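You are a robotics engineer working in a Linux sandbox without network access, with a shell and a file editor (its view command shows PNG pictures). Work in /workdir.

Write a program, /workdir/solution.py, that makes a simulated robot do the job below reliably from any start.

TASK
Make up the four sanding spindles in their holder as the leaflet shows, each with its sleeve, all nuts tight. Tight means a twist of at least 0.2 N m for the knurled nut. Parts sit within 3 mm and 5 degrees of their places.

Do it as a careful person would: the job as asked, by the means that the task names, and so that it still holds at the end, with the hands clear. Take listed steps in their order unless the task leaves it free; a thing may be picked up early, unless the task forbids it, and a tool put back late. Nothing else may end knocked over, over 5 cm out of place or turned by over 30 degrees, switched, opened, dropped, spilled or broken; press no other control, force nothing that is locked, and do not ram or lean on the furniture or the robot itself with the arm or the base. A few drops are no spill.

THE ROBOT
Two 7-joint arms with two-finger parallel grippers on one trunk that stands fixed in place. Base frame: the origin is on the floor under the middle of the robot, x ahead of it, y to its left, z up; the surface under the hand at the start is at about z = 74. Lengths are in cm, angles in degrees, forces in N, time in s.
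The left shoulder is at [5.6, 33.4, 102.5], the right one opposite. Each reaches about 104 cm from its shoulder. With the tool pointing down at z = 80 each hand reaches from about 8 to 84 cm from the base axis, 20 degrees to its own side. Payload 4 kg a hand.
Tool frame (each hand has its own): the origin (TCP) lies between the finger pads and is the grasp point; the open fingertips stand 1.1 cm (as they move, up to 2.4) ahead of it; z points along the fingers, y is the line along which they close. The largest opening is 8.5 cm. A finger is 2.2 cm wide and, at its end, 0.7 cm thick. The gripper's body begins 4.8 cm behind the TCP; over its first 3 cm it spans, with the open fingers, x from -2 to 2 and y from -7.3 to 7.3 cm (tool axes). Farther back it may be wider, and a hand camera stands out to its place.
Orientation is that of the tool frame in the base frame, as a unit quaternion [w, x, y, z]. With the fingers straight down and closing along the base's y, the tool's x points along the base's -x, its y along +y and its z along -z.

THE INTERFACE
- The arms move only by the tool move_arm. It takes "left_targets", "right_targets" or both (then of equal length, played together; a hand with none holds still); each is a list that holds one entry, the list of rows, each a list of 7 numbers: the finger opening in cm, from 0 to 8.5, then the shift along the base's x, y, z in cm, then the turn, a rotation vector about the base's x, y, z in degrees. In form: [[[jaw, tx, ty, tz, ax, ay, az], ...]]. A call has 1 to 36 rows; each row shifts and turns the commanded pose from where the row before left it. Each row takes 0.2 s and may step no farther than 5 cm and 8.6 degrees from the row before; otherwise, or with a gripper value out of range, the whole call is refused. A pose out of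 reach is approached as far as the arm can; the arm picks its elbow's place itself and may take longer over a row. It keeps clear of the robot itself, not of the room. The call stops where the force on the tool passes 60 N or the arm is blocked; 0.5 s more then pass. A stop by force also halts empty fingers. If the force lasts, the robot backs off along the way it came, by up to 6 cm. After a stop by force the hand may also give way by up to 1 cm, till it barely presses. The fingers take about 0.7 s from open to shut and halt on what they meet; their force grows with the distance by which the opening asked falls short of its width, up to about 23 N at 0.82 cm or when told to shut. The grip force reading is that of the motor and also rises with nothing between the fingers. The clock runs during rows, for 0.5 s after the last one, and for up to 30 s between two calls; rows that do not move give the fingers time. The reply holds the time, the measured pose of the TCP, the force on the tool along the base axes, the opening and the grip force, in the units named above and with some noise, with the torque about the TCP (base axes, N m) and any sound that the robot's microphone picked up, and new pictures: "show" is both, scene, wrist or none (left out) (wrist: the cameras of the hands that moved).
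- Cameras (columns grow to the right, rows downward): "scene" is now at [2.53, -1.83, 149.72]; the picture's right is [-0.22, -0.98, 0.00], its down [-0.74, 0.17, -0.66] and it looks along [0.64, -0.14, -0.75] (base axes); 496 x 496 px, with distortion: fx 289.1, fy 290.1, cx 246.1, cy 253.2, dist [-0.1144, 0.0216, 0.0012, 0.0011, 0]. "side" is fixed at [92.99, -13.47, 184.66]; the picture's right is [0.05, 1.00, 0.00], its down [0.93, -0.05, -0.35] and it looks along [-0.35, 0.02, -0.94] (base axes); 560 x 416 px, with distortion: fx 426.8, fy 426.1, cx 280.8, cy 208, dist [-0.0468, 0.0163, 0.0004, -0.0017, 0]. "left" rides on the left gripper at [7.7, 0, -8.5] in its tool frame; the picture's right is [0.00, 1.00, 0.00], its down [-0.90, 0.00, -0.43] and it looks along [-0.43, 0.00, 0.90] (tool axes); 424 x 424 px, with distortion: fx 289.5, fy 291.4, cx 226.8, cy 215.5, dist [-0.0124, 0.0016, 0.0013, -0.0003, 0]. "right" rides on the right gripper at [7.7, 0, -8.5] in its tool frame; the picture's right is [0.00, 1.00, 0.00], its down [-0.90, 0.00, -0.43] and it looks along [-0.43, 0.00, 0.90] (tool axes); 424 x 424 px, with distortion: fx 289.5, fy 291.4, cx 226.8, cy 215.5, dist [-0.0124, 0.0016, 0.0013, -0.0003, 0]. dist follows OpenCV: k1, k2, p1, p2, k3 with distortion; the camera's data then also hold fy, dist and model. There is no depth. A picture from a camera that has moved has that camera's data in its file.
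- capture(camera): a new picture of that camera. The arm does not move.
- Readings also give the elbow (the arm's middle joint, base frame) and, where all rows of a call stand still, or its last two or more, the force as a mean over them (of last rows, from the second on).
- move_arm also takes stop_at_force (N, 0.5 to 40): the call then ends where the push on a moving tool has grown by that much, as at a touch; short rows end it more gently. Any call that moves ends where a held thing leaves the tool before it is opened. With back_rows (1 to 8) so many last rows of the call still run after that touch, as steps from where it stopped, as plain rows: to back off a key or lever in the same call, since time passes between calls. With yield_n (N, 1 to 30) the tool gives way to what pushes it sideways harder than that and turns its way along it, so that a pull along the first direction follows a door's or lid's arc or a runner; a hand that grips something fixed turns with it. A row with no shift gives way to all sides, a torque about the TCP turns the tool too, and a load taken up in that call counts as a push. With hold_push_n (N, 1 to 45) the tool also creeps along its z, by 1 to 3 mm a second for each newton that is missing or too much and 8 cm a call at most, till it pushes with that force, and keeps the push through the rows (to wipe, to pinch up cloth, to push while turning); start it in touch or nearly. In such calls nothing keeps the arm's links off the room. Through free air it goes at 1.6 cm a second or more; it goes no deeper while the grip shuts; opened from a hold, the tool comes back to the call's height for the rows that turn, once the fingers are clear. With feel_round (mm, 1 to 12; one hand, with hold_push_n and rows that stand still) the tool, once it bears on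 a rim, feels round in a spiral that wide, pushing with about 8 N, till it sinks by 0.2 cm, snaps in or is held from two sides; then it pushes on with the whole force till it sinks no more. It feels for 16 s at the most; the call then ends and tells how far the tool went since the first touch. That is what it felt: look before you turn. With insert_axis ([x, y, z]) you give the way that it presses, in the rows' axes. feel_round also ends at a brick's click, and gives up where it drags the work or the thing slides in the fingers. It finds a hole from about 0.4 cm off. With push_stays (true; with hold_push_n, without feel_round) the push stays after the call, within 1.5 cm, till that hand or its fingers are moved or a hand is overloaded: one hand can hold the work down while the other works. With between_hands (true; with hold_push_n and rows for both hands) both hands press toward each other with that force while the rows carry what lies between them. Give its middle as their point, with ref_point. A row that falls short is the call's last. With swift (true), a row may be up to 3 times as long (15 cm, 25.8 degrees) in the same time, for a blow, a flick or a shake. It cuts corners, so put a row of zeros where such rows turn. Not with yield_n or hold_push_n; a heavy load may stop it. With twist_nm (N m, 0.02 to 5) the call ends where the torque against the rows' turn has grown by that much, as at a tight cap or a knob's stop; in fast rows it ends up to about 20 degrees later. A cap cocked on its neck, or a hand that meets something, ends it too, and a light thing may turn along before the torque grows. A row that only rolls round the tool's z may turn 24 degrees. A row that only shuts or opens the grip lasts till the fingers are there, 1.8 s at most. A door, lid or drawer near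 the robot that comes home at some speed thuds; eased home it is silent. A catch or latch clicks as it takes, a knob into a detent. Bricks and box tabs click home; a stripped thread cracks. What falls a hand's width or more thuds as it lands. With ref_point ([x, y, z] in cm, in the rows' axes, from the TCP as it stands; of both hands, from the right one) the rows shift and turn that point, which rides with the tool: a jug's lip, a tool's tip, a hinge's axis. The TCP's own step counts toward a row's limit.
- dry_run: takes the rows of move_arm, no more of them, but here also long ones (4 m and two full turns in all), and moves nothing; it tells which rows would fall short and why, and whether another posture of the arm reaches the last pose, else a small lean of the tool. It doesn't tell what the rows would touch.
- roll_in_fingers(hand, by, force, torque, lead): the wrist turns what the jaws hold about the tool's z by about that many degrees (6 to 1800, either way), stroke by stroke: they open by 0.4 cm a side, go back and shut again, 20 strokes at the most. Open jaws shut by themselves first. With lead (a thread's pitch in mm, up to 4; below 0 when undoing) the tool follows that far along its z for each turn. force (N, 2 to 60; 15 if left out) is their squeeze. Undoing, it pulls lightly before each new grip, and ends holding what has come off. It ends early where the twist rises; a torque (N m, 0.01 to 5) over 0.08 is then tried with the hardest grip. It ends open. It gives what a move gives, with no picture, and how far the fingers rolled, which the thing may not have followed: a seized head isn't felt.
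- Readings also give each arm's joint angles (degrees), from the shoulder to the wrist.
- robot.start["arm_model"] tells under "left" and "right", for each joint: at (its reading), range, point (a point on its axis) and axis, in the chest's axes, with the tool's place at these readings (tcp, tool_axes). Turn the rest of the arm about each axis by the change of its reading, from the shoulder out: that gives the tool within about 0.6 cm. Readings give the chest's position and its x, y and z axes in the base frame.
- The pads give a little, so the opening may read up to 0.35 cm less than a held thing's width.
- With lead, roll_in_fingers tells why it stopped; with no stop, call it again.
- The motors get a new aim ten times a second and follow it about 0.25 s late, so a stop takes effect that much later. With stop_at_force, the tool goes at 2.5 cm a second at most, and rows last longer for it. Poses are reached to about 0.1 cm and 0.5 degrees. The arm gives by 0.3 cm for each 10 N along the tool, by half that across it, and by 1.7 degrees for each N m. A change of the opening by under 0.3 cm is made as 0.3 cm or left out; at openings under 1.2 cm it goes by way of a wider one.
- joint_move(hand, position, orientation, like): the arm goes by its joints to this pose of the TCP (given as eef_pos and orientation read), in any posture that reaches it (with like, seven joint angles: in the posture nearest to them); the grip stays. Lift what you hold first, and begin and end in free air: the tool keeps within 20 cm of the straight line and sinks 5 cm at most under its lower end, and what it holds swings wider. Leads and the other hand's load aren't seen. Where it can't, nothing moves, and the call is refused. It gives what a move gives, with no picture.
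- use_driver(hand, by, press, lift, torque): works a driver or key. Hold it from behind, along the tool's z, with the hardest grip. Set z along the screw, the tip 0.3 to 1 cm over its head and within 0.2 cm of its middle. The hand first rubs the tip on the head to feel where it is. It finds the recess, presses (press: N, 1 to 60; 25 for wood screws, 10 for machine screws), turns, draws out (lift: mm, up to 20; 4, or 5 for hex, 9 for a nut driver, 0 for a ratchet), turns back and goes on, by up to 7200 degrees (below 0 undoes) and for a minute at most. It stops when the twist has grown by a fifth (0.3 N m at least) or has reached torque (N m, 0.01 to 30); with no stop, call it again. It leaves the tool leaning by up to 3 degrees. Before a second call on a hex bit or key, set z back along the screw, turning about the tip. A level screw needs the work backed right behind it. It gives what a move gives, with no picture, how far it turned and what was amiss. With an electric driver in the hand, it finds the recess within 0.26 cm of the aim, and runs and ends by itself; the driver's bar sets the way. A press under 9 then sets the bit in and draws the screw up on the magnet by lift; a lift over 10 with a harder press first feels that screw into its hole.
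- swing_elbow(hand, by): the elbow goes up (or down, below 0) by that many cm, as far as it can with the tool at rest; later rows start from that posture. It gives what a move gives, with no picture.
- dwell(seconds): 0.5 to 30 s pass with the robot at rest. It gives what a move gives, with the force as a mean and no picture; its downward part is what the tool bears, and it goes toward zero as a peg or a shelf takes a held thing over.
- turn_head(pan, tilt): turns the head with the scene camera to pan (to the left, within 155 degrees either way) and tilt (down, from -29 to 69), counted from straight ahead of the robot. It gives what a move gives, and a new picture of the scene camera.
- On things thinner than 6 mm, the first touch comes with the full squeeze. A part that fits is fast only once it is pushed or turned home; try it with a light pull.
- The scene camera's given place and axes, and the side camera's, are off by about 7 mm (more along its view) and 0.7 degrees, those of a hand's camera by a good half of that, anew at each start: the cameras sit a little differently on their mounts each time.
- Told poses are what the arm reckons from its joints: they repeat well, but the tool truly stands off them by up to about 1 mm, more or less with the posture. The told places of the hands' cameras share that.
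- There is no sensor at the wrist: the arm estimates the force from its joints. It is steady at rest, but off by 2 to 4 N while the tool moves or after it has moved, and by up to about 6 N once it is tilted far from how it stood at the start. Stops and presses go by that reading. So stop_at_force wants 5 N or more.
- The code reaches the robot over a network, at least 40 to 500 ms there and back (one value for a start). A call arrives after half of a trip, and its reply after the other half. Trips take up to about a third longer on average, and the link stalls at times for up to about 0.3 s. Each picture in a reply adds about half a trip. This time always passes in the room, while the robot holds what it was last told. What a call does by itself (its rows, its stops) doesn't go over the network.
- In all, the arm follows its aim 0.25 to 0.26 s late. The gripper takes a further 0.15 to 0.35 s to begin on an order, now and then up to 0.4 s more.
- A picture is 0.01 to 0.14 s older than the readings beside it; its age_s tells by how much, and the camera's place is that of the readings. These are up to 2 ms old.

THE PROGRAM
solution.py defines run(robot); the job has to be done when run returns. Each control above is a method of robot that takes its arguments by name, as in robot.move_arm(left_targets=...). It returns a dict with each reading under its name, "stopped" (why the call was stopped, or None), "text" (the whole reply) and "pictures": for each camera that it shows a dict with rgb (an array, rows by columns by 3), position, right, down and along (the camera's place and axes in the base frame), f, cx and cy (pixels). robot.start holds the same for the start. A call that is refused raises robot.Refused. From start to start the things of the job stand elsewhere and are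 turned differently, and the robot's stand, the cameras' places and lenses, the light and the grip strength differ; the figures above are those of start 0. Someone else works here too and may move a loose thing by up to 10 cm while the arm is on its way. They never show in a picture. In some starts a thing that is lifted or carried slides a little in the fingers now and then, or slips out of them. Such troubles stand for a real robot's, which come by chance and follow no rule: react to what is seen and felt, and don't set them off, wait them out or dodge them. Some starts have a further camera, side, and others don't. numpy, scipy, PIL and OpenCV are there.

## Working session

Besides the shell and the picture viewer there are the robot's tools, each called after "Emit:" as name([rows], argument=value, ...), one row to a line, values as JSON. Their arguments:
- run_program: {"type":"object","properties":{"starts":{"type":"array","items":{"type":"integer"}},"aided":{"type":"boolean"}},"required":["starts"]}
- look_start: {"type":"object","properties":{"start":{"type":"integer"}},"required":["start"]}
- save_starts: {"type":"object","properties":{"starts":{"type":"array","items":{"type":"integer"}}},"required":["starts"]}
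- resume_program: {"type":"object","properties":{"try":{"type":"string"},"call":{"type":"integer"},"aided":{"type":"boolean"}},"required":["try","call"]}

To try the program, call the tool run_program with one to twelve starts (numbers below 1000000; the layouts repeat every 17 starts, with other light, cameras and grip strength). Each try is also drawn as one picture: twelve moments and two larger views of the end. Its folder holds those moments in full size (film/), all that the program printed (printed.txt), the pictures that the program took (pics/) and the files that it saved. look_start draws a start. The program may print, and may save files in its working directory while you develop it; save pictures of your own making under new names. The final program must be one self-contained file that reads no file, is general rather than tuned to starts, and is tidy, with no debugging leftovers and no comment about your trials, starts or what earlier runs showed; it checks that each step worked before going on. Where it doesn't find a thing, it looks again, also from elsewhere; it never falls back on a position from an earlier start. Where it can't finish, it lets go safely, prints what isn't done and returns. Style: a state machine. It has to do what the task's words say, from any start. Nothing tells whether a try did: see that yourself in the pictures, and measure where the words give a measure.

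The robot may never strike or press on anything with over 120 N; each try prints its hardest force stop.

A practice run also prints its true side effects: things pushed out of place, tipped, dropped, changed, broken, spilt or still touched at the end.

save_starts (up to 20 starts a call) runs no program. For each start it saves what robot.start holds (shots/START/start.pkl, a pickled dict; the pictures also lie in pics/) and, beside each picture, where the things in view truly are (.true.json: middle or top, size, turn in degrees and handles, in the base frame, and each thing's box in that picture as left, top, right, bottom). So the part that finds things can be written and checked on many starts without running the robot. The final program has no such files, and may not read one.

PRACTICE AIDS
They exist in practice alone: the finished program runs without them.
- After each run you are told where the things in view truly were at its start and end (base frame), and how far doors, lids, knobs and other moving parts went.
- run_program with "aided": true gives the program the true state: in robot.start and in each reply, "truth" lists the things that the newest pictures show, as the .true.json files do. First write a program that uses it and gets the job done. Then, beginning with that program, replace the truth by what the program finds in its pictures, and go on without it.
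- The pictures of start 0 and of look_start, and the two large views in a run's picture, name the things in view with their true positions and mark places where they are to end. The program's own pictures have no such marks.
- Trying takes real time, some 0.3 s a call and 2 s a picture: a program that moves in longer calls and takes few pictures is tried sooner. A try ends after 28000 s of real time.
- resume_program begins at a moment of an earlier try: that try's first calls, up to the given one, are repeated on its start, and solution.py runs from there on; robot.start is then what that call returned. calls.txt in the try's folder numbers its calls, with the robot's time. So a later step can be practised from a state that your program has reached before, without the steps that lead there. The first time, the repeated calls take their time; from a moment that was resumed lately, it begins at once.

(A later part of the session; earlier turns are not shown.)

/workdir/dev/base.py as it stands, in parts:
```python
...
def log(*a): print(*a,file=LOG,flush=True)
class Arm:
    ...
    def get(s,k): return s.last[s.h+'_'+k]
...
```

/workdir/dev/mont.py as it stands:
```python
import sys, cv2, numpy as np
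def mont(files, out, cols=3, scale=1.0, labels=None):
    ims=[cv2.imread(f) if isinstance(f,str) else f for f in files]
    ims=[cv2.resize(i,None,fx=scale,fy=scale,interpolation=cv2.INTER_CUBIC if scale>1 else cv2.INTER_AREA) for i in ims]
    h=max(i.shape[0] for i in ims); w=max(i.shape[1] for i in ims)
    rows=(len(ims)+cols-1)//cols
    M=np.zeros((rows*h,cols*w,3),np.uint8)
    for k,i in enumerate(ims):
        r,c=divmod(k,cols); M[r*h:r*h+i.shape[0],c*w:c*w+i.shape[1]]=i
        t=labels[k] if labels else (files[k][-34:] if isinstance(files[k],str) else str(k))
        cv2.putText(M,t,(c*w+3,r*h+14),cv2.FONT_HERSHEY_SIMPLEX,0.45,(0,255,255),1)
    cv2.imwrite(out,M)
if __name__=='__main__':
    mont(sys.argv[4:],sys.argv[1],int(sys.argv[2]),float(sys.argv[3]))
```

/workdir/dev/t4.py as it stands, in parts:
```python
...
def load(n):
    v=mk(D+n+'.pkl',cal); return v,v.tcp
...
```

View /workdir/dev/m.png

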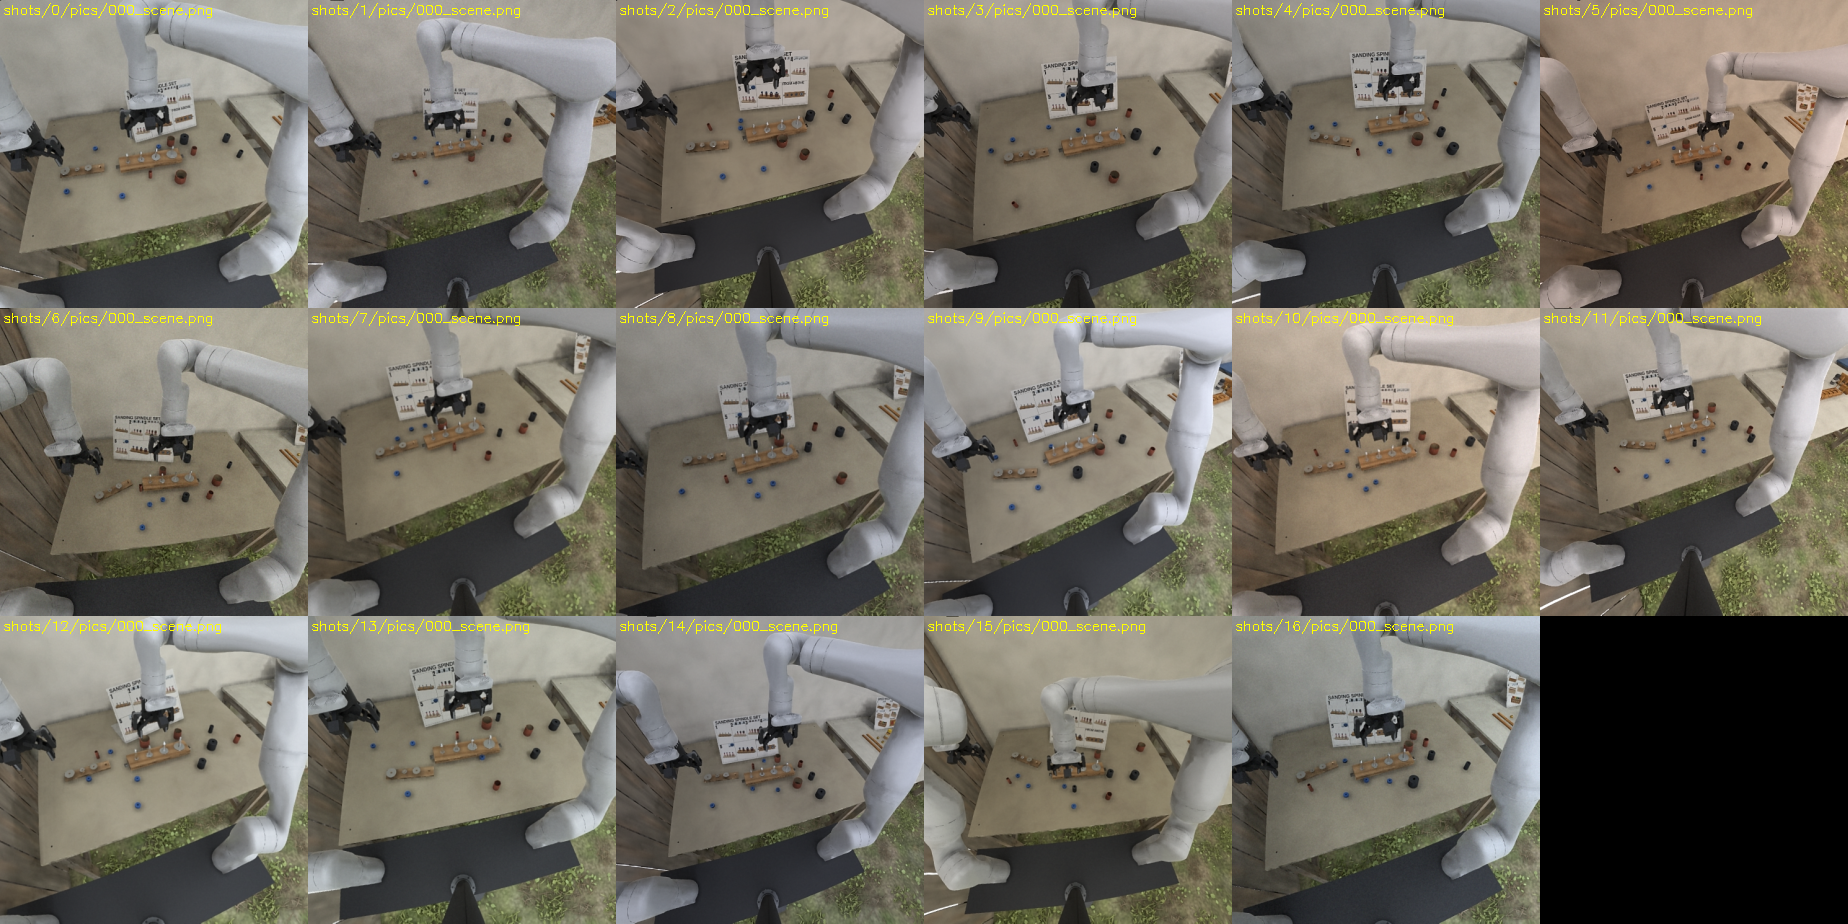

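```bash
cd /workdir; python3 -c "
import pickle,numpy as np,json,glob
for i in range(17):
    s=pickle.load(open(f'shots/{i}/start.pkl','rb'))
    T={}
    for f in glob.glob(f'shots/{i}/pics/*.true.json'):
        for t in json.load(open(f))['things']: T[(t['name'],tuple(t['centre']))]=t
    P=np.array([k[1] for k in T if 'stand' not in k[0] and 'leaf' not in k[0]])
    d=np.linalg.norm(P[:,None,:2]-P[None,:,:2],axis=2)+np.eye(len(P))*99
    dr=np.linalg.norm(P[:,:2]-[5.6,-33.4],axis=1); dl=np.linalg.norm(P[:,:2]-[5.6,33.4],axis=1)
    print(i,s['chest position'],s['left_eef_pos'],s['left_elbow'],s['right_eef_pos'],len(P),'far',(dr>68.5).sum(),'both far',(np.minimum(dr,dl)>68.5).sum(),np.minimum(dr,dl).max().round(0),'ymax',P[:,1].max())
print(s.keys()); print(s['arm_model']['left']); print(set(k[0] for k in T))
"; cat runs/006_start9/log.txt | cut -c1-170 | head -70
```

```text
0 [0.01, -0.0, 102.48] [39.92, 22.67, 109.84] [19.0, 46.2, 140.31] [45.18, -8.58, 111.45] 14 far 6 both far 2 75.0 ymax 30.9
1 [-0.02, 0.0, 102.48] [40.57, 21.65, 111.07] [19.49, 44.9, 140.48] [45.19, -8.57, 111.42] 14 far 9 both far 6 85.0 ymax 22.7
2 [-0.02, 0.01, 102.46] [39.61, 23.5, 110.02] [21.69, 49.31, 138.01] [44.85, -10.29, 111.84] 14 far 4 both far 1 72.0 ymax 27.4
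3 [0.02, -0.0, 102.47] [46.22, 28.57, 108.28] [16.12, 36.5, 143.19] [42.93, -16.63, 109.08] 14 far 4 both far 1 71.0 ymax 29.9
4 [0.0, 0.01, 102.48] [48.13, 25.24, 106.65] [20.58, 39.99, 141.28] [51.11, -18.49, 104.6] 14 far 6 both far 2 79.0 ymax 23.7
5 [-0.01, -0.0, 102.48] [41.67, 19.31, 109.21] [17.69, 39.71, 142.3] [47.72, -25.99, 104.05] 14 far 6 both far 3 84.0 ymax 21.8
6 [-0.01, -0.01, 102.49] [42.37, 17.85, 110.75] [15.9, 34.8, 143.39] [44.36, -12.03, 112.58] 14 far 6 both far 3 75.0 ymax 25.8
7 [0.02, 0.0, 102.46] [48.52, 24.47, 106.42] [19.29, 34.89, 142.41] [43.31, -15.5, 107.73] 14 far 7 both far 4 77.0 ymax 16.4
8 [-0.02, 0.0, 102.48] [46.65, 28.01, 104.65] [18.37, 40.31, 142.01] [43.01, -16.23, 109.23] 14 far 7 both far 6 76.0 ymax 20.1
9 [-0.01, -0.01, 102.49] [44.15, 12.94, 103.96] [21.11, 33.2, 141.79] [48.66, -24.08, 103.54] 14 far 4 both far 3 78.0 ymax 13.7
10 [-0.01, 0.0, 102.47] [48.89, 23.75, 102.99] [21.61, 37.69, 141.31] [44.54, -11.37, 107.79] 14 far 6 both far 3 76.0 ymax 20.4
11 [-0.03, 0.0, 102.48] [49.9, 21.56, 104.53] [22.79, 36.71, 140.86] [44.41, -11.93, 109.76] 14 far 5 both far 1 71.0 ymax 25.0
12 [0.03, -0.0, 102.47] [43.03, 16.29, 111.24] [15.9, 32.2, 143.4] [50.14, -20.95, 103.8] 14 far 7 both far 3 75.0 ymax 16.7
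13 [0.0, -0.0, 102.47] [40.93, 20.9, 110.9] [12.21, 33.31, 144.1] [44.38, -12.05, 107.15] 14 far 3 both far 0 65.0 ymax 34.1
14 [-0.01, 0.01, 102.48] [41.84, 19.06, 108.5] [14.2, 33.41, 143.8] [42.54, -17.45, 112.59] 14 far 4 both far 1 80.0 ymax 21.0
15 [-0.0, 0.0, 102.47] [47.4, 40.04, 103.28] [23.31, 20.29, 138.7] [37.62, -1.58, 101.93] 14 far 7 both far 2 72.0 ymax 34.3
16 [-0.02, -0.01, 102.5] [48.55, 24.5, 103.27] [21.1, 37.9, 141.49] [42.93, -16.3, 111.79] 14 far 6 both far 4 75.0 ymax 19.8
dict_keys(['stopped', 'text', 't', 'left_eef_pos', 'left_orientation', 'left_ft_force', 'left_moment', 'left_opening', 'left_grip_force', 'left_joint angles', 'left_elbow', 'right_eef_pos', 'right_orientation', 'right_ft_force', 'right_moment', 'right_opening', 'right_grip_force', 'right_joint angles', 'right_elbow', 'chest position', 'chest axes', 'head pan, tilt', 'pictures', 'arm_model'])
{'at': [-15.47, 22.65, -38.98, 86.1, 14.43, 76.43, 155.18], 'range': [[-175.0, 175.0], [-126.0, 126.0], [-175.0, 175.0], [2.0, 145.0], [-175.0, 175.0], [-117.0, 117.0], [-175.0, 175.0]], 'point': [[6.0, 33.0, -12.84], [5.86, 33.52, 0.0], [13.5, 36.29, 19.42], [21.08, 37.88, 38.98], [39.25, 28.82, 34.22], [48.59, 24.49, 31.73], [48.56, 24.48, 14.98]], 'axis': [[0.0, 0.0, -1.0], [-0.2667, 0.9638, 0.0], [0.3712, 0.1027, 0.9229], [0.3522, 0.904, -0.2423], [0.8825, -0.407, -0.2358], [0.4188, 0.9081, -0.0001], [-0.0012, 0.0004, -1.0]], 'slides': [False, False, False, False, False, False, False], 'tcp': [48.54, 24.49, 0.78], 'tool_axes': [[-1.0, -0.0011, 0.0012], [-0.0011, 1.0, 0.0004], [-0.0012, 0.0004, -1.0]]}
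{'large sanding sleeve', 'large washer', 'medium rubber drum', 'small washer', 'medium washer', 'knurled nut', 'medium sanding sleeve', 'small sanding sleeve', 'small rubber drum', 'thin sanding sleeve', 'large rubber drum', 'washer stand'}
grip 4.65 [42.32, -23.6, 78.38] tilt [-0.1  0.1] F [-0.2, 0.4, -0.7] o 4.88 g 8.0 
up [42.29, -23.64, 88.0] tilt [0.  0.1] F [0.2, 0.0, -2.6] o 4.88 g 7.5 
    truth [([42.2, -23.7, 86.1], 0, 60.0)]
    truth [([57.8, -40.6, 86.3], 0, -30.0)]
bottom 82.12 [57.81, -40.78, 86.52] tilt [ 0.  -0.2] F [-0.2, -0.4, -0.4] o 4.88 g 7.4 
bottom 81.86 [57.78, -40.77, 86.26] tilt [-0.1 -0.1] F [0.3, -0.8, -1.3] o 4.88 g 7.6 
bottom 81.68 [57.82, -40.77, 86.08] tilt [ 0.  -0.2] F [1.0, -0.7, -0.9] o 4.88 g 7.5 
bottom 81.50 [57.82, -40.77, 85.9] tilt [-0.1 -0.1] F [0.7, -0.4, -0.4] o 4.88 g 7.1 
bottom 81.31 [57.82, -40.76, 85.71] tilt [ 0.  -0.2] F [0.3, -0.3, -0.6] o 4.88 g 7.6 
home 77.17 [57.78, -40.81, 81.57] tilt [ 0.  -0.2] F [-0.2, 0.5, 0.2] o 4.88 g 7.3 STOP
    truth [([50.8, -41.6, 76.5], 0, 9.0), ([57.8, -40.8, 79.7], 0, -30.0)]
grip 5.1 [50.81, -41.58, 78.35] tilt [-0.1  0.1] F [0.2, 0.6, 0.8] o 5.35 g 6.3 
up [50.78, -41.54, 88.03] tilt [-0.1  0.1] F [0.2, 0.9, -0.8] o 5.35 g 6.1 
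    truth [([50.8, -41.6, 86.1], 0, 9.0)]
    truth [([57.9, -40.7, 86.4], 0, -81.0)]
bottom 82.27 [57.78, -40.73, 86.6] tilt [0.  0.2] F [0.0, 0.4, 0.1] o 5.35 g 6.3 
bottom 82.13 [57.8, -40.72, 86.46] tilt [0.  0.2] F [0.2, 0.2, 0.1] o 5.35 g 5.8 
bottom 81.88 [57.8, -40.73, 86.21] tilt [-0.1  0.2] F [-0.4, 0.3, 0.8] o 5.35 g 5.2 
bottom 81.67 [57.8, -40.72, 86.0] tilt [-0.1  0.2] F [-0.4, -0.2, 0.9] o 5.35 g 5.5 
bottom 81.52 [57.82, -40.71, 85.85] tilt [0.  0.2] F [0.1, 0.1, 0.8] o 5.35 g 5.6 
home 77.15 [57.86, -40.72, 81.48] tilt [0.  0.2] F [-2.7, -0.1, 4.6] o 5.35 g 5.7 
    truth [([57.8, -40.7, 79.7], 0, -80.0), ([57.8, -40.8, 79.7], 0, -31.0)]
grip 0 [59.83, 13.72, 78.2] tilt [0.1 0.1] F [-0.4, 0.1, -0.2] o 4.88 g 33.9 
up [59.7, 12.0, 87.8] tilt [-0.   0.1] F [-0.5, 0.6, -1.5] o 4.88 g 34.1 
    truth [([59.7, 12.0, 85.9], 1, -112.0)]
set down tip 73.98 [44.97, -13.62, 76.1] tilt [0.1 0.1] F [0.1, -0.7, 0.1] o 4.88 g 33.6 STOP
    truth [([44.9, -13.7, 74.1], 0, -112.0)]
down [44.99, -12.0, 76.16] tilt [0.1 0. ] F [-0.2, -0.3, 2.2] o 5.96 g 0.3 
grip [45.12, -12.08, 76.66] tilt [0.5 0.1] F [1.6, -2.8, 12.2] o 0.0 g 24.1 
up [44.97, -12.09, 82.1] tilt [0.3 0.2] F [-0.2, 0.1, -1.3] o 0.0 g 26.8 STOP stopped in row 3 (right hand): the held thing left the tool; the commanded pose is now the m
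    truth [([44.9, -12.7, 74.1], 0, -112.0)]
    truth []
bottom 83.76 [57.81, -40.75, 86.42] tilt [ 0.1 -0.1] F [0.6, 0.5, -0.7] o 0.0 g 27.5 
bottom 83.54 [57.81, -40.74, 86.2] tilt [ 0.1 -0.1] F [0.5, 0.5, -0.2] o 0.0 g 27.1 
bottom 83.32 [57.83, -40.74, 85.98] tilt [ 0.1 -0.1] F [0.8, -0.1, 0.1] o 0.0 g 27.2 
bottom 83.32 [57.84, -40.74, 85.98] tilt [ 0.1 -0.1] F [0.3, 0.0, 2.3] o 0.0 g 27.4 
bottom 83.31 [57.84, -40.74, 85.97] tilt [ 0.1 -0.1] F [-0.7, -0.2, 6.1] o 0.0 g 26.9 
home 83.32 [57.82, -40.73, 85.98] tilt [0. 0.] F [-0.2, 0.3, 0.8] o 0.0 g 27.5 STOP
    truth [([57.8, -40.7, 79.7], 0, -80.0), ([57.8, -40.8, 79.7], 0, -31.0)]
grip 0 [43.53, -2.62, 76.85] tilt [0. 0.] F [-0.3, -1.2, -0.3] o 2.68 g 33.2 
up [43.54, -2.64, 88.13] tilt [0.  0.1] F [-0.5, -0.8, -2.1] o 2.68 g 34.1 
    truth [([43.6, -2.7, 86.0], 0, -115.0)]
    truth [([57.7, -40.9, 85.1], 1, -117.0)]
bottom 84.23 [57.75, -40.81, 87.02] tilt [ 0.1 -0.1] F [0.2, -0.9, -0.5] o 2.68 g 33.3 
bottom 84.12 [57.79, -40.79, 86.91] tilt [ 0.1 -0.1] F [0.3, -0.5, -0.7] o 2.68 g 34.1 
bottom 83.97 [57.79, -40.8, 86.76] tilt [ 0.1 -0.1] F [0.1, -0.3, -0.8] o 2.68 g 33.6 
bottom 83.86 [57.79, -40.8, 86.65] tilt [ 0.2 -0.2] F [0.3, -0.5, -0.5] o 2.68 g 34.0 
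bottom 83.74 [57.83, -40.83, 86.53] tilt [ 0.1 -0.1] F [-0.1, 0.2, -0.7] o 2.68 g 33.3 
bottom 83.64 [57.79, -40.8, 86.43] tilt [ 0.1 -0.1] F [0.1, 0.1, -0.9] o 2.68 g 33.6 
bottom 83.54 [57.8, -40.78, 86.33] tilt [ 0.2 -0.2] F [0.1, 0.4, -0.1] o 2.68 g 33.6 
bottom 83.37 [57.85, -40.75, 86.16] tilt [ 0.1 -0.1] F [0.1, 1.0, -1.4] o 2.68 g 34.0 
bottom 83.32 [57.85, -40.72, 86.11] tilt [0.2 0.1] F [1.6, 2.3, -0.6] o 2.68 g 33.6 
bottom 83.32 [57.85, -40.72, 86.11] tilt [0.2 0.1] F [1.2, 2.4, 1.1] o 2.68 g 33.9 
bottom 83.32 [57.85, -40.72, 86.11] tilt [0.2 0.1] F [-0.1, 2.3, 4.5] o 2.68 g 34.0 
    truth [([57.8, -40.8, 84.0], 0, -118.0)]
roll t 157.2 [57.78, -40.69, 85.91] tilt [-0.4 -0.1] F [-0.3, -1.0, 0.0] o 4.04 g 0.0  fingers rolled: 360.0 strokes: 3
    truth [([57.8, -40.8, 83.9], 0, -119.0)]
[-7.0, 39.5, 2.5, 85.6, -1.8, 55.3, -9.8] [0.27, 0.0, 0.01]
roll t 180.4 [57.85, -40.76, 85.76] tilt [0.1 0.5] F [-0.5, 0.4, -0.9] o 4.04 g 0.0  fingers rolled: 360.0 strokes: 3
    truth [([57.8, -40.8, 83.7], 0, -121.0)]
[18.5, 46.8, 49.0, 87.0, -38.1, 64.0, -161.3] [0.13, 0.12, -0.01]
roll t 239.1 [57.79, -40.74, 85.57] tilt [ 0.6 -0.5] F [0.0, -0.1, -0.9] o 4.04 g 0.1  fingers rolled: 720.0 strokes: 5
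    truth [([57.8, -40.8, 83.5], 0, -124.0)]
[19.7, 46.9, 50.0, 88.1, -38.7, 62.7, -160.8] [0.18, 0.05, -0.07]
roll t 305.7 [57.81, -40.73, 85.41] tilt [ 0.7 -0.6] F [0.4, 0.0, -1.2] o 3.92 g 0.0 STOP fingers rolled: 683.0 strokes: 6 stopped: the twist at the wrist rose to the tor
    truth [([57.8, -40.8, 83.2], 0, -117.0)]
[11.8, 42.4, 34.3, 88.1, -26.5, 57.0, -104.2] [0.18, 0.23, -0.09]
    truth [([57.8, -40.8, 83.2], 0, -117.0)]
L [44.14, 14.91, 104.15] tilt [ -0.2 -43.1] F [-1.3, 2.1, 1.3] o 8.52 g 0.0 STOP the left upper arm leant on something, up to 22 N stops so far: 1 stopped in row 9 (left 
0 [ 49.6  -23.8   97.79] [0.004, -0.447, 0.895, 0.001]
```

```bash
cd /workdir; df -h . | tail -1; ls runs/006_start9/pics | tr '\n' ' '; du -sh runs/*; python3 -c "
import pickle,cv2,numpy as np
d=pickle.load(open('runs/006_start9/large rubber drum_grip.pkl','rb')); print(d['pic'].keys())
import glob
for f in sorted(glob.glob('runs/006_start9/pics/*right.png'))[:3]: print(f,np.abs(cv2.imread(f)[...,::-1].astype(int)-d['pic']['rgb']).max())
print(d['truth'])
"; cat runs/006_start9/printed.txt | head; grep -n capture runs/006_start9/calls.txt | head -4
```

```text
/dev/vda        252G  1.5G   80G   2% /
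000_left.json 000_left.png 000_right.json 000_right.png 000_scene.json 000_scene.png 000_side.json 000_side.png 007_right.json 007_right.png 009_right.json 009_right.png 017_right.json 017_right.png 029_right.json 029_right.png 035_right.json 035_right.png 038_right.json 038_right.png 046_right.json 046_right.png 058_right.json 058_right.png 068_right.json 068_right.png 070_right.json 070_right.png 078_right.json 078_right.png 088_right.json 088_right.png 096_right.json 096_right.png 108_right.json 108_right.png 117_right.json 117_right.png 120_right.json 120_right.png 128_right.json 128_right.png 141_right.json 141_right.png 144_right.json 144_right.png 147_right.json 147_right.png 150_right.json 150_right.png 153_right.json 153_right.png 156_right.json 156_right.png 163_left.json 163_left.png 165_left.json 165_left.png 167_left.json 167_left.png 169_left.json 169_left.png 15M	runs/002_start9
23M	runs/003_start9
26M	runs/004_start9
15M	runs/005_start9
24M	runs/006_start9
dict_keys(['position', 'right', 'down', 'along', 'f', 'cx', 'cy', 'fy', 'dist', 'model', 'age_s', 'rgb'])
runs/006_start9/pics/000_right.png 191
runs/006_start9/pics/007_right.png 0
runs/006_start9/pics/009_right.png 161
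[{'name': 'thin sanding sleeve', 'centre': [76.2, 0.6, 76.5], 'size': [1.7, 1.6, 5.0], 'yaw': 128.0, 'tilt': 0, 'foot_top_z': [74.0, 79.0]}, {'name': 'small sanding sleeve', 'centre': [36.9, -67.8, 76.5], 'size': [3.0, 3.0, 5.0], 'yaw': 74.0, 'tilt': 0, 'foot_top_z': [74.0, 79.0]}, {'name': 'small rubber drum', 'centre': [67.1, -48.3, 76.5], 'size': [2.5, 2.5, 5.0], 'yaw': 144.0, 'tilt': 0, 'foot_top_z': [74.0, 79.0]}, {'name': 'small washer', 'centre': [57.4, 7.9, 76.3], 'size': [2.4, 2.4, 0.3], 'yaw': -112.0, 'tilt': 0, 'foot_top_z': [76.2, 76.5]}, {'name': 'medium sanding sleeve', 'centre': [75.4, -63.5, 76.5], 'size': [4.3, 4.3, 5.0], 'yaw': 162.0, 'tilt': 0, 'foot_top_z': [74.0, 79.0]}, {'name': 'medium rubber drum', 'centre': [51.9, -57.9, 76.5], 'size': [3.8, 3.8, 5.0], 'yaw': -42.0, 'tilt': 0, 'foot_top_z': [74.0, 79.0]}, {'name': 'medium washer', 'centre': [55.3, 2.5, 76.3], 'size': [3.7, 3.7, 0.3], 'yaw': -112.0, 'tilt': 0, 'foot_top_z': [76.2, 76.5]}, {'name': 'large sanding sleeve', 'centre': [50.8, -41.6, 76.5], 'size': [5.5, 5.5, 5.0], 'yaw': 9.0, 'tilt': 0, 'foot_top_z': [74.0, 79.0]}, {'name': 'large rubber drum', 'centre': [42.3, -23.6, 76.5], 'size': [5.0, 5.0, 5.0], 'yaw': 60.0, 'tilt': 0, 'foot_top_z': [74.0, 79.0]}, {'name': 'large washer', 'centre': [59.8, 13.7, 76.3], 'size': [4.9, 4.9, 0.3], 'yaw': -112.0, 'tilt': 0, 'foot_top_z': [76.2, 76.5]}, {'name': 'knurled nut', 'centre': [72.0, 13.7, 74.7], 'size': [2.7, 2.7, 1.5], 'yaw': 110.0, 'tilt': 0, 'foot_top_z': [74.0, 75.5]}, {'name': 'knurled nut', 'centre': [43.5, -2.6, 74.7], 'size': [2.7, 2.7, 1.5], 'yaw': -115.0, 'tilt': 0, 'foot_top_z': [74.0, 75.5]}, {'name': 'knurled nut', 'centre': [65.9, -17.8, 74.7], 'size': [2.7, 2.7, 1.5], 'yaw': 4.0, 'tilt': 0, 'foot_top_z': [74.0, 75.5]}, {'name': 'knurled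 nut', 'centre': [39.0, 11.8, 74.7], 'size': [2.7, 2.7, 1.5], 'yaw': 111.0, 'tilt': 0, 'foot_top_z': [74.0, 75.5]}, {'name': 'washer stand', 'centre': [56.6, 5.8, 75.4], 'size': [23.0, 5.0, 2.8], 'yaw': -112.0, 'tilt': 0, 'foot_top_z': [74.0, 76.8]}, {'name': 'leaflet', 'centre': [84.7, -27.5, 87.3], 'size': [42.0, 19.3, 26.5], 'yaw': -90.0, 'tilt': 0, 'foot_top_z': [74.0, 100.5]}]
6:6 8.7 s capture
8:8 10.2 s capture
15:15 17.3 s capture
25:25 29.0 s capture
```

```bash
mkdir -p /workdir/src && cd /workdir && cat > dev/hook.py <<'EOF'


# ---- development hook: records every call
import pickle as _pk, traceback as _tb, builtins as _bi
class _Rec:
    def __init__(s, robot):
        s._r = robot; s.start = robot.start; s.Refused = robot.Refused; s.calls = []
    def __getattr__(s, name):
        f = getattr(s._r, name)
        def g(**kw):
            try:
                r = f(**kw)
            except s._r.Refused as e:
                s.calls.append((name, kw, 'REFUSED ' + str(e))); raise
            s.calls.append((name, kw, r)); return r
        return g
_run = run
def run(robot):
    global print
    rec = _Rec(robot); f = open('log.txt', 'w')
    def print(*a): _bi.print(f'[{len(rec.calls)}]', *a, file=f, flush=True)
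    try:
        _run(rec)
    except Exception:
        print(_tb.format_exc()); _bi.print(_tb.format_exc()[-600:])
    finally:
        _pk.dump((rec.start, rec.calls), open('rec.pkl', 'wb'))
EOF
cat > dev/s1.py <<'EOF'
import math, time
import numpy as np, cv2
from scipy.spatial.transform import Rotation
DOWN = np.diag([-1.0, 1.0, -1.0])
def turn(axis, deg): return Rotation.from_euler(axis, deg, degrees=True).as_matrix()
def attitude(yaw, lean): return turn('z', yaw) @ DOWN @ turn('y', lean)
class Hand:
    def __init__(s, robot, name):
        s.robot, s.name, s.side = robot, name, 1 if name == 'left' else -1
        s.last = robot.start; s.jaw = 8.5
        s.p = np.array(s.last[name + '_eef_pos']); q = s.last[name + '_orientation']
        s.R = Rotation.from_quat([*q[1:], q[0]]).as_matrix()
        s.yaw = math.degrees(math.atan2(-s.R[0, 1], s.R[1, 1])); s.lean = math.degrees(math.asin(s.R[2, 0]))
    def go(s, p, yaw, lean, **kw):
        p = np.array(p, float)
        n = max(1, math.ceil(np.linalg.norm(p - s.p) / 3.5), math.ceil(math.hypot(yaw - s.yaw, lean - s.lean) / 8))
        rows = []; d = (p - s.p) / n
        for k in range(1, n + 1):
            R = attitude(s.yaw + (yaw - s.yaw) * k / n, s.lean + (lean - s.lean) * k / n)
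            rows.append([s.jaw, *map(float, d), *map(float, Rotation.from_matrix(R @ s.R.T).as_rotvec(degrees=True))]); s.R = R
        s.p, s.yaw, s.lean = p, yaw, lean
        s.last = r = s.robot.move_arm(**{s.name + '_targets': [rows]}, **kw)
        print(s.name, p, yaw, r[s.name + '_eef_pos'], r[s.name + '_elbow'], r[s.name + '_joint angles'], r['stopped'])
def run(robot):
    L, R = Hand(robot, 'left'), Hand(robot, 'right')
    print(L.yaw, L.lean, R.yaw, R.lean)
    R.go([54.7, -60, 106], -180, 25); robot.capture(camera='right')
    L.go([54.7, 22, 106], 180, 25); robot.capture(camera='left')
    L.go([54.7, 2, 106], 180, 25); robot.capture(camera='left')
    L.go([32, 27, 108], 180, 0)
    R.go([54.7, -36, 106], -180, 25); robot.capture(camera='right')
    R.go([54.7, -12, 106], -180, 25); robot.capture(camera='right')
EOF
cat dev/s1.py dev/hook.py > solution.py
```

```text
(no output)
```

Emit:
run_program(starts=[0,1,2,15], aided=true)

```text
start 0: the program ran to its end; ended at 22 s after 11 calls; force stops 0; side effects: none; picture: runs/007_start0/film.png
truly, at the start (base frame, cm): thin sanding sleeve middle [52.8, -11.8, 76.5], turned 155.0 degrees; small sanding sleeve middle [63.2, -38.7, 76.5], turned -38.0 degrees; small rubber drum middle [55.6, -63.7, 76.5], turned -25.0 degrees; small washer middle [64.1, 24.6, 76.3], turned -92.0 degrees; medium sanding sleeve middle [73.1, -28.2, 76.5], turned 171.0 degrees; medium rubber drum middle [68.9, -62.1, 76.5], turned -45.0 degrees; medium washer middle [63.9, 18.8, 76.3], turned -92.0 degrees; large sanding sleeve middle [48.2, -26.0, 76.5], turned -55.0 degrees; large rubber drum middle [73.1, -36.5, 76.5], turned -57.0 degrees; large washer middle [64.3, 30.9, 76.3], turned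 -92.0 degrees; knurled nut middle [72.0, -20.8, 74.7], turned -12.0 degrees; knurled nut middle [78.3, 15.3, 74.7], turned 112.0 degrees; knurled nut middle [52.6, 29.6, 74.7], turned 155.0 degrees; knurled nut middle [44.9, 3.3, 74.7], turned 26.0 degrees; washer stand middle [64.0, 22.4, 75.4], turned -92.0 degrees
truly, at the end (base frame, cm): thin sanding sleeve middle [52.8, -11.8, 76.5], turned 155.0 degrees; small sanding sleeve middle [63.2, -38.7, 76.5], turned -38.0 degrees; small rubber drum middle [55.6, -63.7, 76.5], turned -25.0 degrees; small washer middle [64.1, 24.6, 76.3], turned -92.0 degrees; medium sanding sleeve middle [73.1, -28.2, 76.5], turned 171.0 degrees; medium rubber drum middle [68.9, -62.1, 76.5], turned -45.0 degrees; medium washer middle [63.9, 18.8, 76.3], turned -92.0 degrees; large sanding sleeve middle [48.2, -26.0, 76.5], turned -55.0 degrees; large rubber drum middle [73.1, -36.5, 76.5], turned -57.0 degrees; large washer middle [64.3, 30.9, 76.3], turned -92.0 degrees; knurled nut middle [72.0, -20.8, 74.7], turned -12.0 degrees; knurled nut middle [78.3, 15.3, 74.7], turned 112.0 degrees; knurled nut middle [52.6, 29.6, 74.7], turned 155.0 degrees; knurled nut middle [44.9, 3.3, 74.7], turned 26.0 degrees

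start 1: the program ran to its end; ended at 25 s after 11 calls; force stops 0; side effects: none; picture: runs/007_start1/film.png
truly, at the start (base frame, cm): thin sanding sleeve middle [53.6, 11.1, 76.5], turned -68.0 degrees; small sanding sleeve middle [76.4, -41.5, 76.5], turned 86.0 degrees; small rubber drum middle [69.5, -45.4, 76.5], turned -106.0 degrees; small washer middle [70.1, 16.4, 76.3], turned -98.0 degrees; medium sanding sleeve middle [56.9, -25.4, 76.5], turned 158.0 degrees; medium rubber drum middle [78.2, -29.9, 76.5], turned 169.0 degrees; medium washer middle [69.3, 10.7, 76.3], turned -98.0 degrees; large sanding sleeve middle [67.3, -56.5, 76.5], turned 113.0 degrees; large rubber drum middle [84.3, -65.7, 76.5], turned -112.0 degrees; large washer middle [71.0, 22.7, 76.3], turned -98.0 degrees; knurled nut middle [76.1, -6.4, 74.7], turned 69.0 degrees; knurled nut middle [74.6, -23.6, 74.7], turned 52.0 degrees; knurled nut middle [46.9, 5.5, 74.7], turned 125.0 degrees; knurled nut middle [86.1, 9.2, 74.7], turned -105.0 degrees
truly, at the end (base frame, cm): thin sanding sleeve middle [53.6, 11.1, 76.5], turned -68.0 degrees; small sanding sleeve middle [76.4, -41.5, 76.5], turned 86.0 degrees; small rubber drum middle [69.5, -45.4, 76.5], turned -106.0 degrees; small washer middle [70.1, 16.4, 76.3], turned -98.0 degrees; medium sanding sleeve middle [56.9, -25.4, 76.5], turned 158.0 degrees; medium rubber drum middle [78.2, -29.9, 76.5], turned 169.0 degrees; medium washer middle [69.3, 10.7, 76.3], turned -98.0 degrees; large sanding sleeve middle [67.3, -56.5, 76.5], turned 113.0 degrees; large rubber drum middle [84.3, -65.7, 76.5], turned -112.0 degrees; large washer middle [71.0, 22.7, 76.3], turned -98.0 degrees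; knurled nut middle [76.1, -6.4, 74.7], turned 69.0 degrees; knurled nut middle [74.6, -23.6, 74.7], turned 52.0 degrees; knurled nut middle [46.9, 5.5, 74.7], turned 125.0 degrees; knurled nut middle [86.1, 9.2, 74.7], turned -105.0 degrees; washer stand middle [69.8, 14.3, 75.4], turned -98.0 degrees

start 2: the program ran to its end; ended at 21 s after 11 calls; force stops 0; side effects: none; picture: runs/007_start2/film.png
truly, at the start (base frame, cm): thin sanding sleeve middle [63.2, 16.5, 76.5], turned 164.0 degrees; small sanding sleeve middle [72.0, -60.8, 76.5], turned 137.0 degrees; small rubber drum middle [61.3, -55.9, 76.5], turned -83.0 degrees; small washer middle [52.4, 21.2, 76.3], turned -98.0 degrees; medium sanding sleeve middle [34.2, -28.5, 76.5], turned 112.0 degrees; medium rubber drum middle [50.4, -61.0, 76.5], turned 3.0 degrees; medium washer middle [51.6, 15.4, 76.3], turned -98.0 degrees; large sanding sleeve middle [44.5, -19.9, 76.5], turned -70.0 degrees; large rubber drum middle [57.3, -40.5, 76.5], turned 19.0 degrees; large washer middle [53.3, 27.4, 76.3], turned -98.0 degrees; knurled nut middle [32.2, -7.1, 74.7], turned -83.0 degrees; knurled nut middle [59.2, -0.2, 74.7], turned 133.0 degrees; knurled nut middle [64.6, -1.2, 74.7], turned 114.0 degrees; knurled nut middle [33.0, 12.8, 74.7], turned 23.0 degrees; washer stand middle [52.1, 19.0, 75.4], turned -98.0 degrees
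truly, at the end (base frame, cm): thin sanding sleeve middle [63.2, 16.5, 76.5], turned 164.0 degrees; small sanding sleeve middle [72.0, -60.8, 76.5], turned 137.0 degrees; small rubber drum middle [61.3, -55.9, 76.5], turned -83.0 degrees; small washer middle [52.4, 21.2, 76.3], turned -98.0 degrees; medium sanding sleeve middle [34.2, -28.5, 76.5], turned 112.0 degrees; medium rubber drum middle [50.4, -61.0, 76.5], turned 3.0 degrees; medium washer middle [51.6, 15.4, 76.3], turned -98.0 degrees; large sanding sleeve middle [44.5, -19.9, 76.5], turned -70.0 degrees; large rubber drum middle [57.3, -40.5, 76.5], turned 19.0 degrees; large washer middle [53.3, 27.4, 76.3], turned -98.0 degrees; knurled nut middle [32.2, -7.1, 74.7], turned -83.0 degrees; knurled nut middle [59.2, -0.2, 74.7], turned 133.0 degrees; knurled nut middle [64.6, -1.2, 74.7], turned 114.0 degrees; knurled nut middle [33.0, 12.8, 74.7], turned 23.0 degrees; leaflet middle [80.2, -23.9, 87.3], turned -96.0 degrees; washer stand middle [52.1, 19.0, 75.4], turned -98.0 degrees

start 15: the program ran to its end; ended at 15 s after 11 calls; force stops 0; side effects: none; picture: runs/007_start15/film.png
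truly, at the start (base frame, cm): thin sanding sleeve middle [54.1, 34.3, 76.5], turned -118.0 degrees; small sanding sleeve middle [37.1, -23.8, 76.5], turned -9.0 degrees; small rubber drum middle [44.1, -5.2, 76.5], turned 130.0 degrees; small washer middle [73.2, 28.1, 76.3], turned -120.0 degrees; medium sanding sleeve middle [69.6, -24.1, 76.5], turned -171.0 degrees; medium rubber drum middle [52.4, -28.5, 76.5], turned -30.0 degrees; medium washer middle [70.3, 23.0, 76.3], turned -120.0 degrees; large sanding sleeve middle [73.5, -58.0, 76.5], turned -60.0 degrees; large rubber drum middle [49.4, -43.8, 76.5], turned 89.0 degrees; large washer middle [76.3, 33.5, 76.3], turned -120.0 degrees; knurled nut middle [47.3, 0.5, 74.7], turned 80.0 degrees; knurled nut middle [50.1, 22.4, 74.7], turned 115.0 degrees; knurled nut middle [58.6, 29.8, 74.7], turned -114.0 degrees; knurled nut middle [34.0, -3.7, 74.7], turned 76.0 degrees; washer stand middle [72.1, 26.2, 75.4], turned -120.0 degrees
truly, at the end (base frame, cm): thin sanding sleeve middle [54.1, 34.3, 76.5], turned -118.0 degrees; small sanding sleeve middle [37.1, -23.8, 76.5], turned -9.0 degrees; small rubber drum middle [44.1, -5.2, 76.5], turned 130.0 degrees; small washer middle [73.2, 28.1, 76.3], turned -120.0 degrees; medium sanding sleeve middle [69.6, -24.1, 76.5], turned -171.0 degrees; medium rubber drum middle [52.4, -28.5, 76.5], turned -30.0 degrees; medium washer middle [70.3, 23.0, 76.3], turned -120.0 degrees; large sanding sleeve middle [73.5, -58.0, 76.5], turned -60.0 degrees; large rubber drum middle [49.4, -43.8, 76.5], turned 89.0 degrees; large washer middle [76.3, 33.5, 76.3], turned -120.0 degrees; knurled nut middle [47.3, 0.5, 74.7], turned 80.0 degrees; knurled nut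 middle [50.1, 22.4, 74.7], turned 115.0 degrees; knurled nut middle [58.6, 29.8, 74.7], turned -114.0 degrees; knurled nut middle [34.0, -3.7, 74.7], turned 76.0 degrees; leaflet middle [90.6, -13.7, 87.3], turned -108.0 degrees
```

```bash
cd /workdir; ls -lt --time-style=full-iso runs | head; tail -n 8 runs/*_start{0,15}/log.txt
```

```text
total 36
drwxr-xr-x 4 agent agent 4096 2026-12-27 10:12:10.705861521 +0000 007_start1
drwxr-xr-x 4 agent agent 4096 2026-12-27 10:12:08.205861633 +0000 007_start2
drwxr-xr-x 4 agent agent 4096 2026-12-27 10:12:08.073861639 +0000 007_start0
drwxr-xr-x 4 agent agent 4096 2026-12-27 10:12:03.545861842 +0000 007_start15
drwxr-xr-x 4 agent agent 4096 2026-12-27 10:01:04.041891460 +0000 006_start9
drwxr-xr-x 4 agent agent 4096 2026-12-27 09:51:55.057916114 +0000 005_start9
drwxr-xr-x 4 agent agent 4096 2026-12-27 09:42:05.401942595 +0000 004_start9
drwxr-xr-x 4 agent agent 4096 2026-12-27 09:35:18.281960878 +0000 003_start9
drwxr-xr-x 4 agent agent 4096 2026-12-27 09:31:46.589970385 +0000 002_start9
==> runs/007_start0/log.txt <==
[0] -0.11459163542044565 -0.0001145913298435814 -0.0 0.0
[1] right [ 54.7 -60.  106. ] -180 [54.55, -60.09, 105.91] [19.2, -39.3, 141.89] [-23.2, 20.0, 20.6, 85.9, -27.5, 58.5, 52.3] None
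[3] left [ 54.7  22.  106. ] 180 [54.7, 21.93, 105.95] [14.3, 34.09, 143.69] [-3.5, 11.8, -25.1, 97.5, 17.8, 49.3, -29.3] None
[5] left [ 54.7   2.  106. ] 180 [54.65, 2.05, 105.86] [22.2, 25.92, 140.7] [25.6, 25.2, -24.0, 79.4, 31.6, 62.4, -57.3] None
[7] left [ 32.  27. 108.] 180 [32.02, 26.98, 107.87] [1.79, 33.21, 144.31] [-5.1, -5.5, -15.8, 105.4, -1.5, 80.0, -10.6] None
[8] right [ 54.7 -36.  106. ] -180 [54.55, -36.05, 105.96] [11.8, -32.81, 144.19] [7.5, 7.7, 14.3, 101.5, -6.0, 46.2, 9.4] None
[10] right [ 54.7 -12.  106. ] -180 [54.57, -12.0, 105.93] [15.4, -27.01, 143.11] [35.4, 15.3, 6.3, 91.6, 13.7, 52.0, -36.3] None

==> runs/007_start15/log.txt <==
[0] 0.11459152082900123 -0.0 -0.0 0.0
[1] right [ 54.7 -60.  106. ] -180 [54.67, -60.08, 106.05] [22.58, -36.1, 141.01] [-8.0, 23.1, 43.8, 85.8, -38.2, 63.9, 60.1] None
[3] left [ 54.7  22.  106. ] 180 [49.46, 34.69, 103.98] [35.82, 12.69, 124.3] [36.5, 57.9, 109.7, 83.2, -57.7, 117.3, -175.5] None
[5] left [ 54.7   2.  106. ] 180 [49.39, 34.27, 103.9] [35.6, 12.41, 124.3] [37.1, 58.0, 109.7, 83.6, -57.8, 117.2, -175.8] None
[7] left [ 32.  27. 108.] 180 [26.64, 59.27, 105.96] [38.2, 31.5, 129.59] [4.8, 49.1, 95.0, 85.1, -20.3, 104.9, -144.7] None
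[8] right [ 54.7 -36.  106. ] -180 [54.61, -35.99, 106.06] [12.41, -29.58, 143.89] [33.8, 9.2, 45.6, 101.8, -14.4, 47.7, 17.2] None
[10] right [ 54.7 -12.  106. ] -180 [54.64, -11.93, 106.07] [12.91, -21.89, 142.5] [61.2, 17.6, 41.4, 92.1, -2.2, 51.4, -22.5] None
```

```bash
cd /workdir; python3 -c "
import pickle
s=pickle.load(open('shots/15/start.pkl','rb')); print(s['left_joint angles'],s['right_joint angles'])"; python3 dev/mont.py dev/m.png 5 0.9 $(for r in 0 1 2; do d=runs/007_start$r/pics; ls $d/*left.png | tail -2; ls $d/*right.png | tail -3 | tac; done)
```

```text
[39.0, 29.7, 76.9, 91.4, -29.2, 82.3, -139.7] [42.6, 20.2, -2.9, 86.7, 1.1, 73.1, 134.4]
```

View /workdir/dev/m.png

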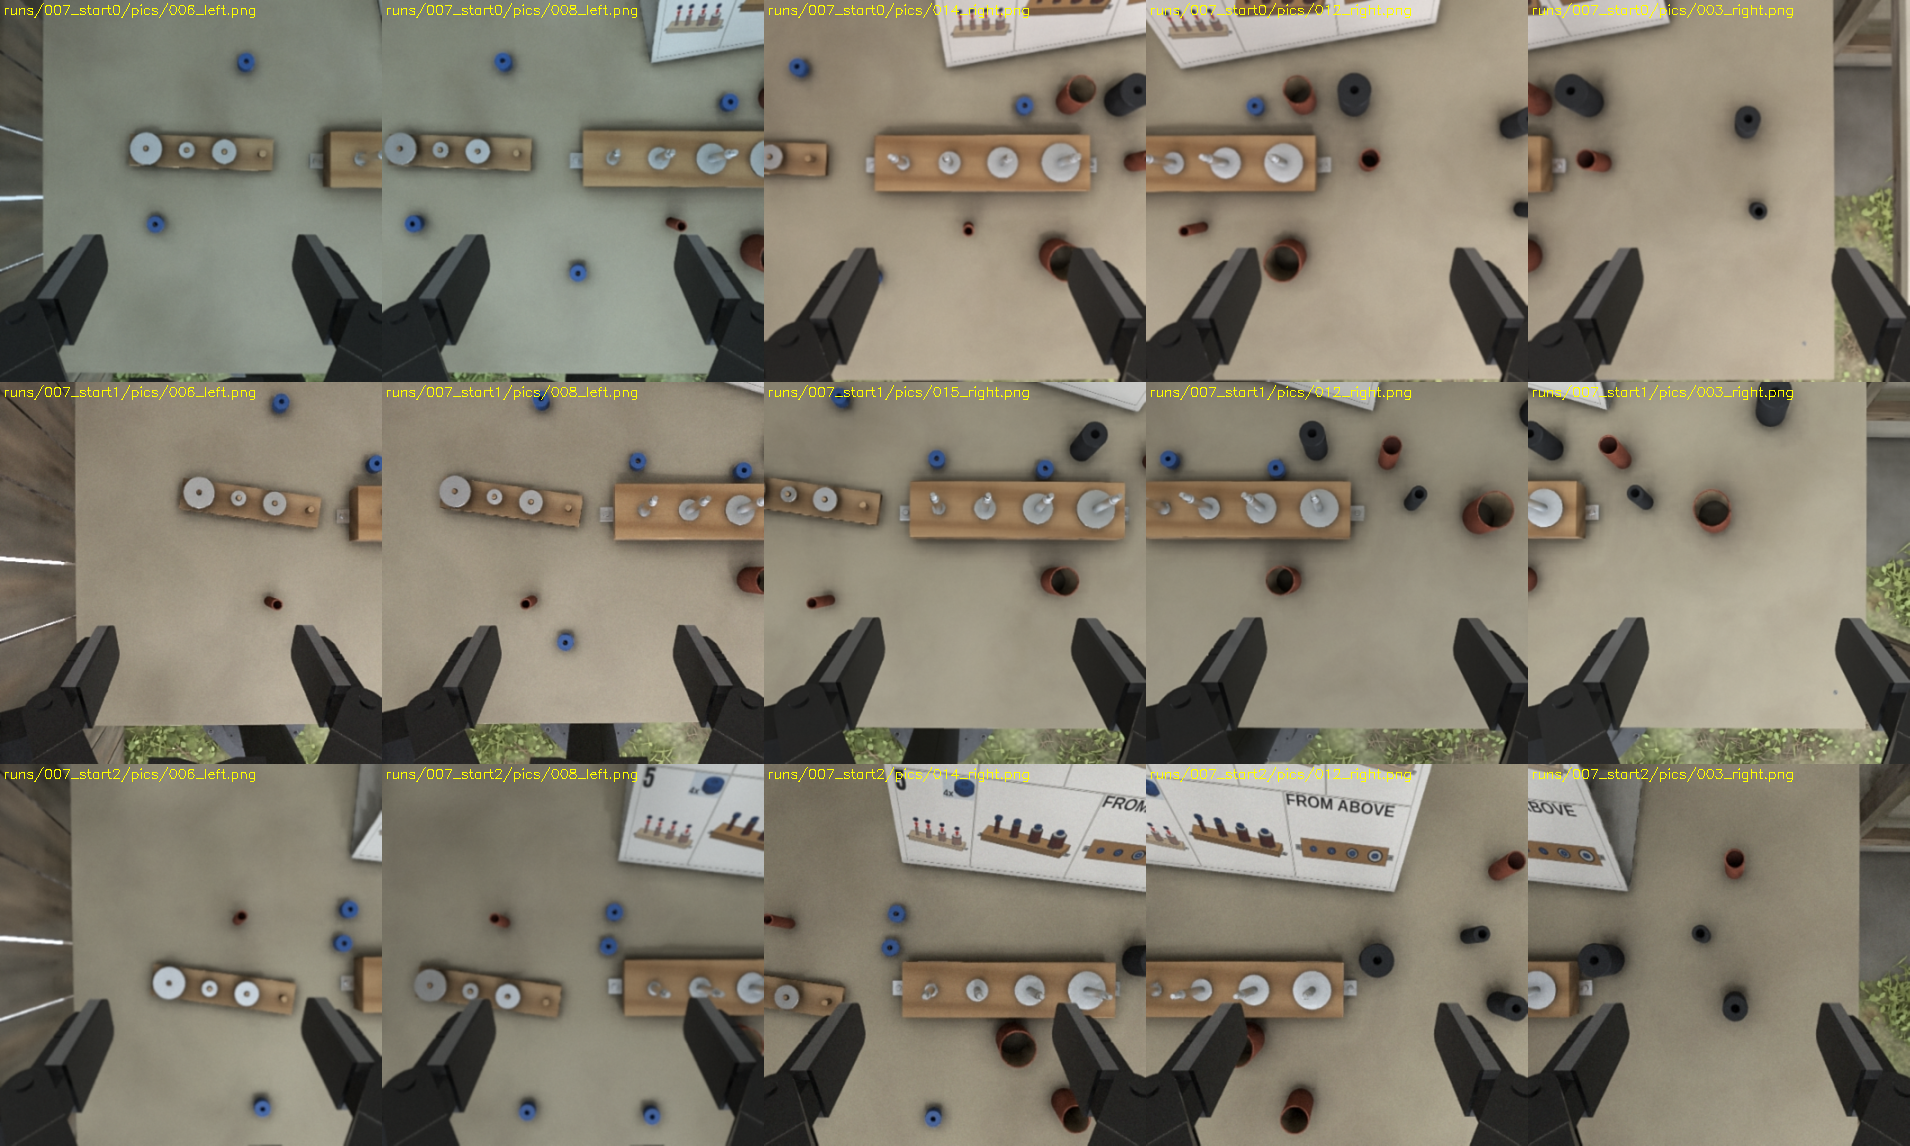

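```bash
cd /workdir && cat > dev/rec.py <<'EOF'
import pickle,glob,sys,os,numpy as np,cv2
np.set_printoptions(suppress=True,precision=2,linewidth=170)
sys.path.insert(0,'/workdir/dev')
from mont import mont
def load(d): return pickle.load(open(d+'/rec.pkl','rb'))
def src(parts=None):
    fs=sorted(glob.glob('/workdir/src/p*.py'))
    return '\n\n'.join(open(f).read().rstrip('\n')+'\n' for f in fs[:parts])
def mod(parts=None):
    import types
    m=types.ModuleType('sol'); sys.modules['sol']=m; open('/tmp/sol.py','w').write(src(parts)); exec(compile(src(parts),'/tmp/sol.py','exec'),m.__dict__); return m
def shots(d):
    s,calls=load(d)
    for i,(n,kw,r) in enumerate(calls):
        if n=='capture' and kw['camera'] in('left','right'): yield i,kw['camera'],r
def truth(d):
    s,calls=load(d); T={}
    for r in [s]+[c[2] for c in calls if isinstance(c[2],dict)]:
        for t in r.get('truth') or []: T[(t['name'],tuple(t['centre']))]=t
    return list(T.values())
EOF
python3 - <<'EOF'
import sys; sys.path.insert(0,'/workdir/dev')
from rec import *
from scipy.spatial.transform import Rotation as Rot
A=[]
for d in sorted(glob.glob('/workdir/runs/007*')):
    for i,h,r in shots(d):
        p=r['pictures'][h]; q=r[h+'_orientation']; R=Rot.from_quat([*q[1:],q[0]]).as_matrix()
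        M=R.T@np.column_stack([p['right'],p['down'],p['along']])
        A.append([*Rot.from_matrix(M).as_euler('xyz',degrees=True),*(R.T@(np.array(p['position'])-r[h+'_eef_pos']))])
        m=np.median(p['rgb'][:230].reshape(-1,3),0)+4.; print(d[-7:],h,m,np.log(m[[0,2]]/m[1]).round(3),r[h+'_opening'],p['cx'],p['cy'],p['f'],p['fy'])
print(np.mean(A,0).round(3),np.std(A,0))
EOF
```

```text
Traceback (most recent call last):
  File "<stdin>", line 7, in <module>
KeyError: 'right_orientation'
```

```bash
cd /workdir && python3 - <<'EOF'
import sys; sys.path.insert(0,'dev')
from rec import *
D='runs/006_start9/'
ims=[pickle.load(open(D+n+'.pkl','rb'))['pic']['rgb'][...,::-1].copy() for n in ['large rubber drum_over','large sanding sleeve_over','large washer_up','nut_over','nut_done','large sanding sleeve_done']]
ims=[(255*(i/255.)**0.7).astype(np.uint8) for i in ims]
mont(ims,'dev/m.png',3,1.3)
EOF
```

```text
(no output)
```

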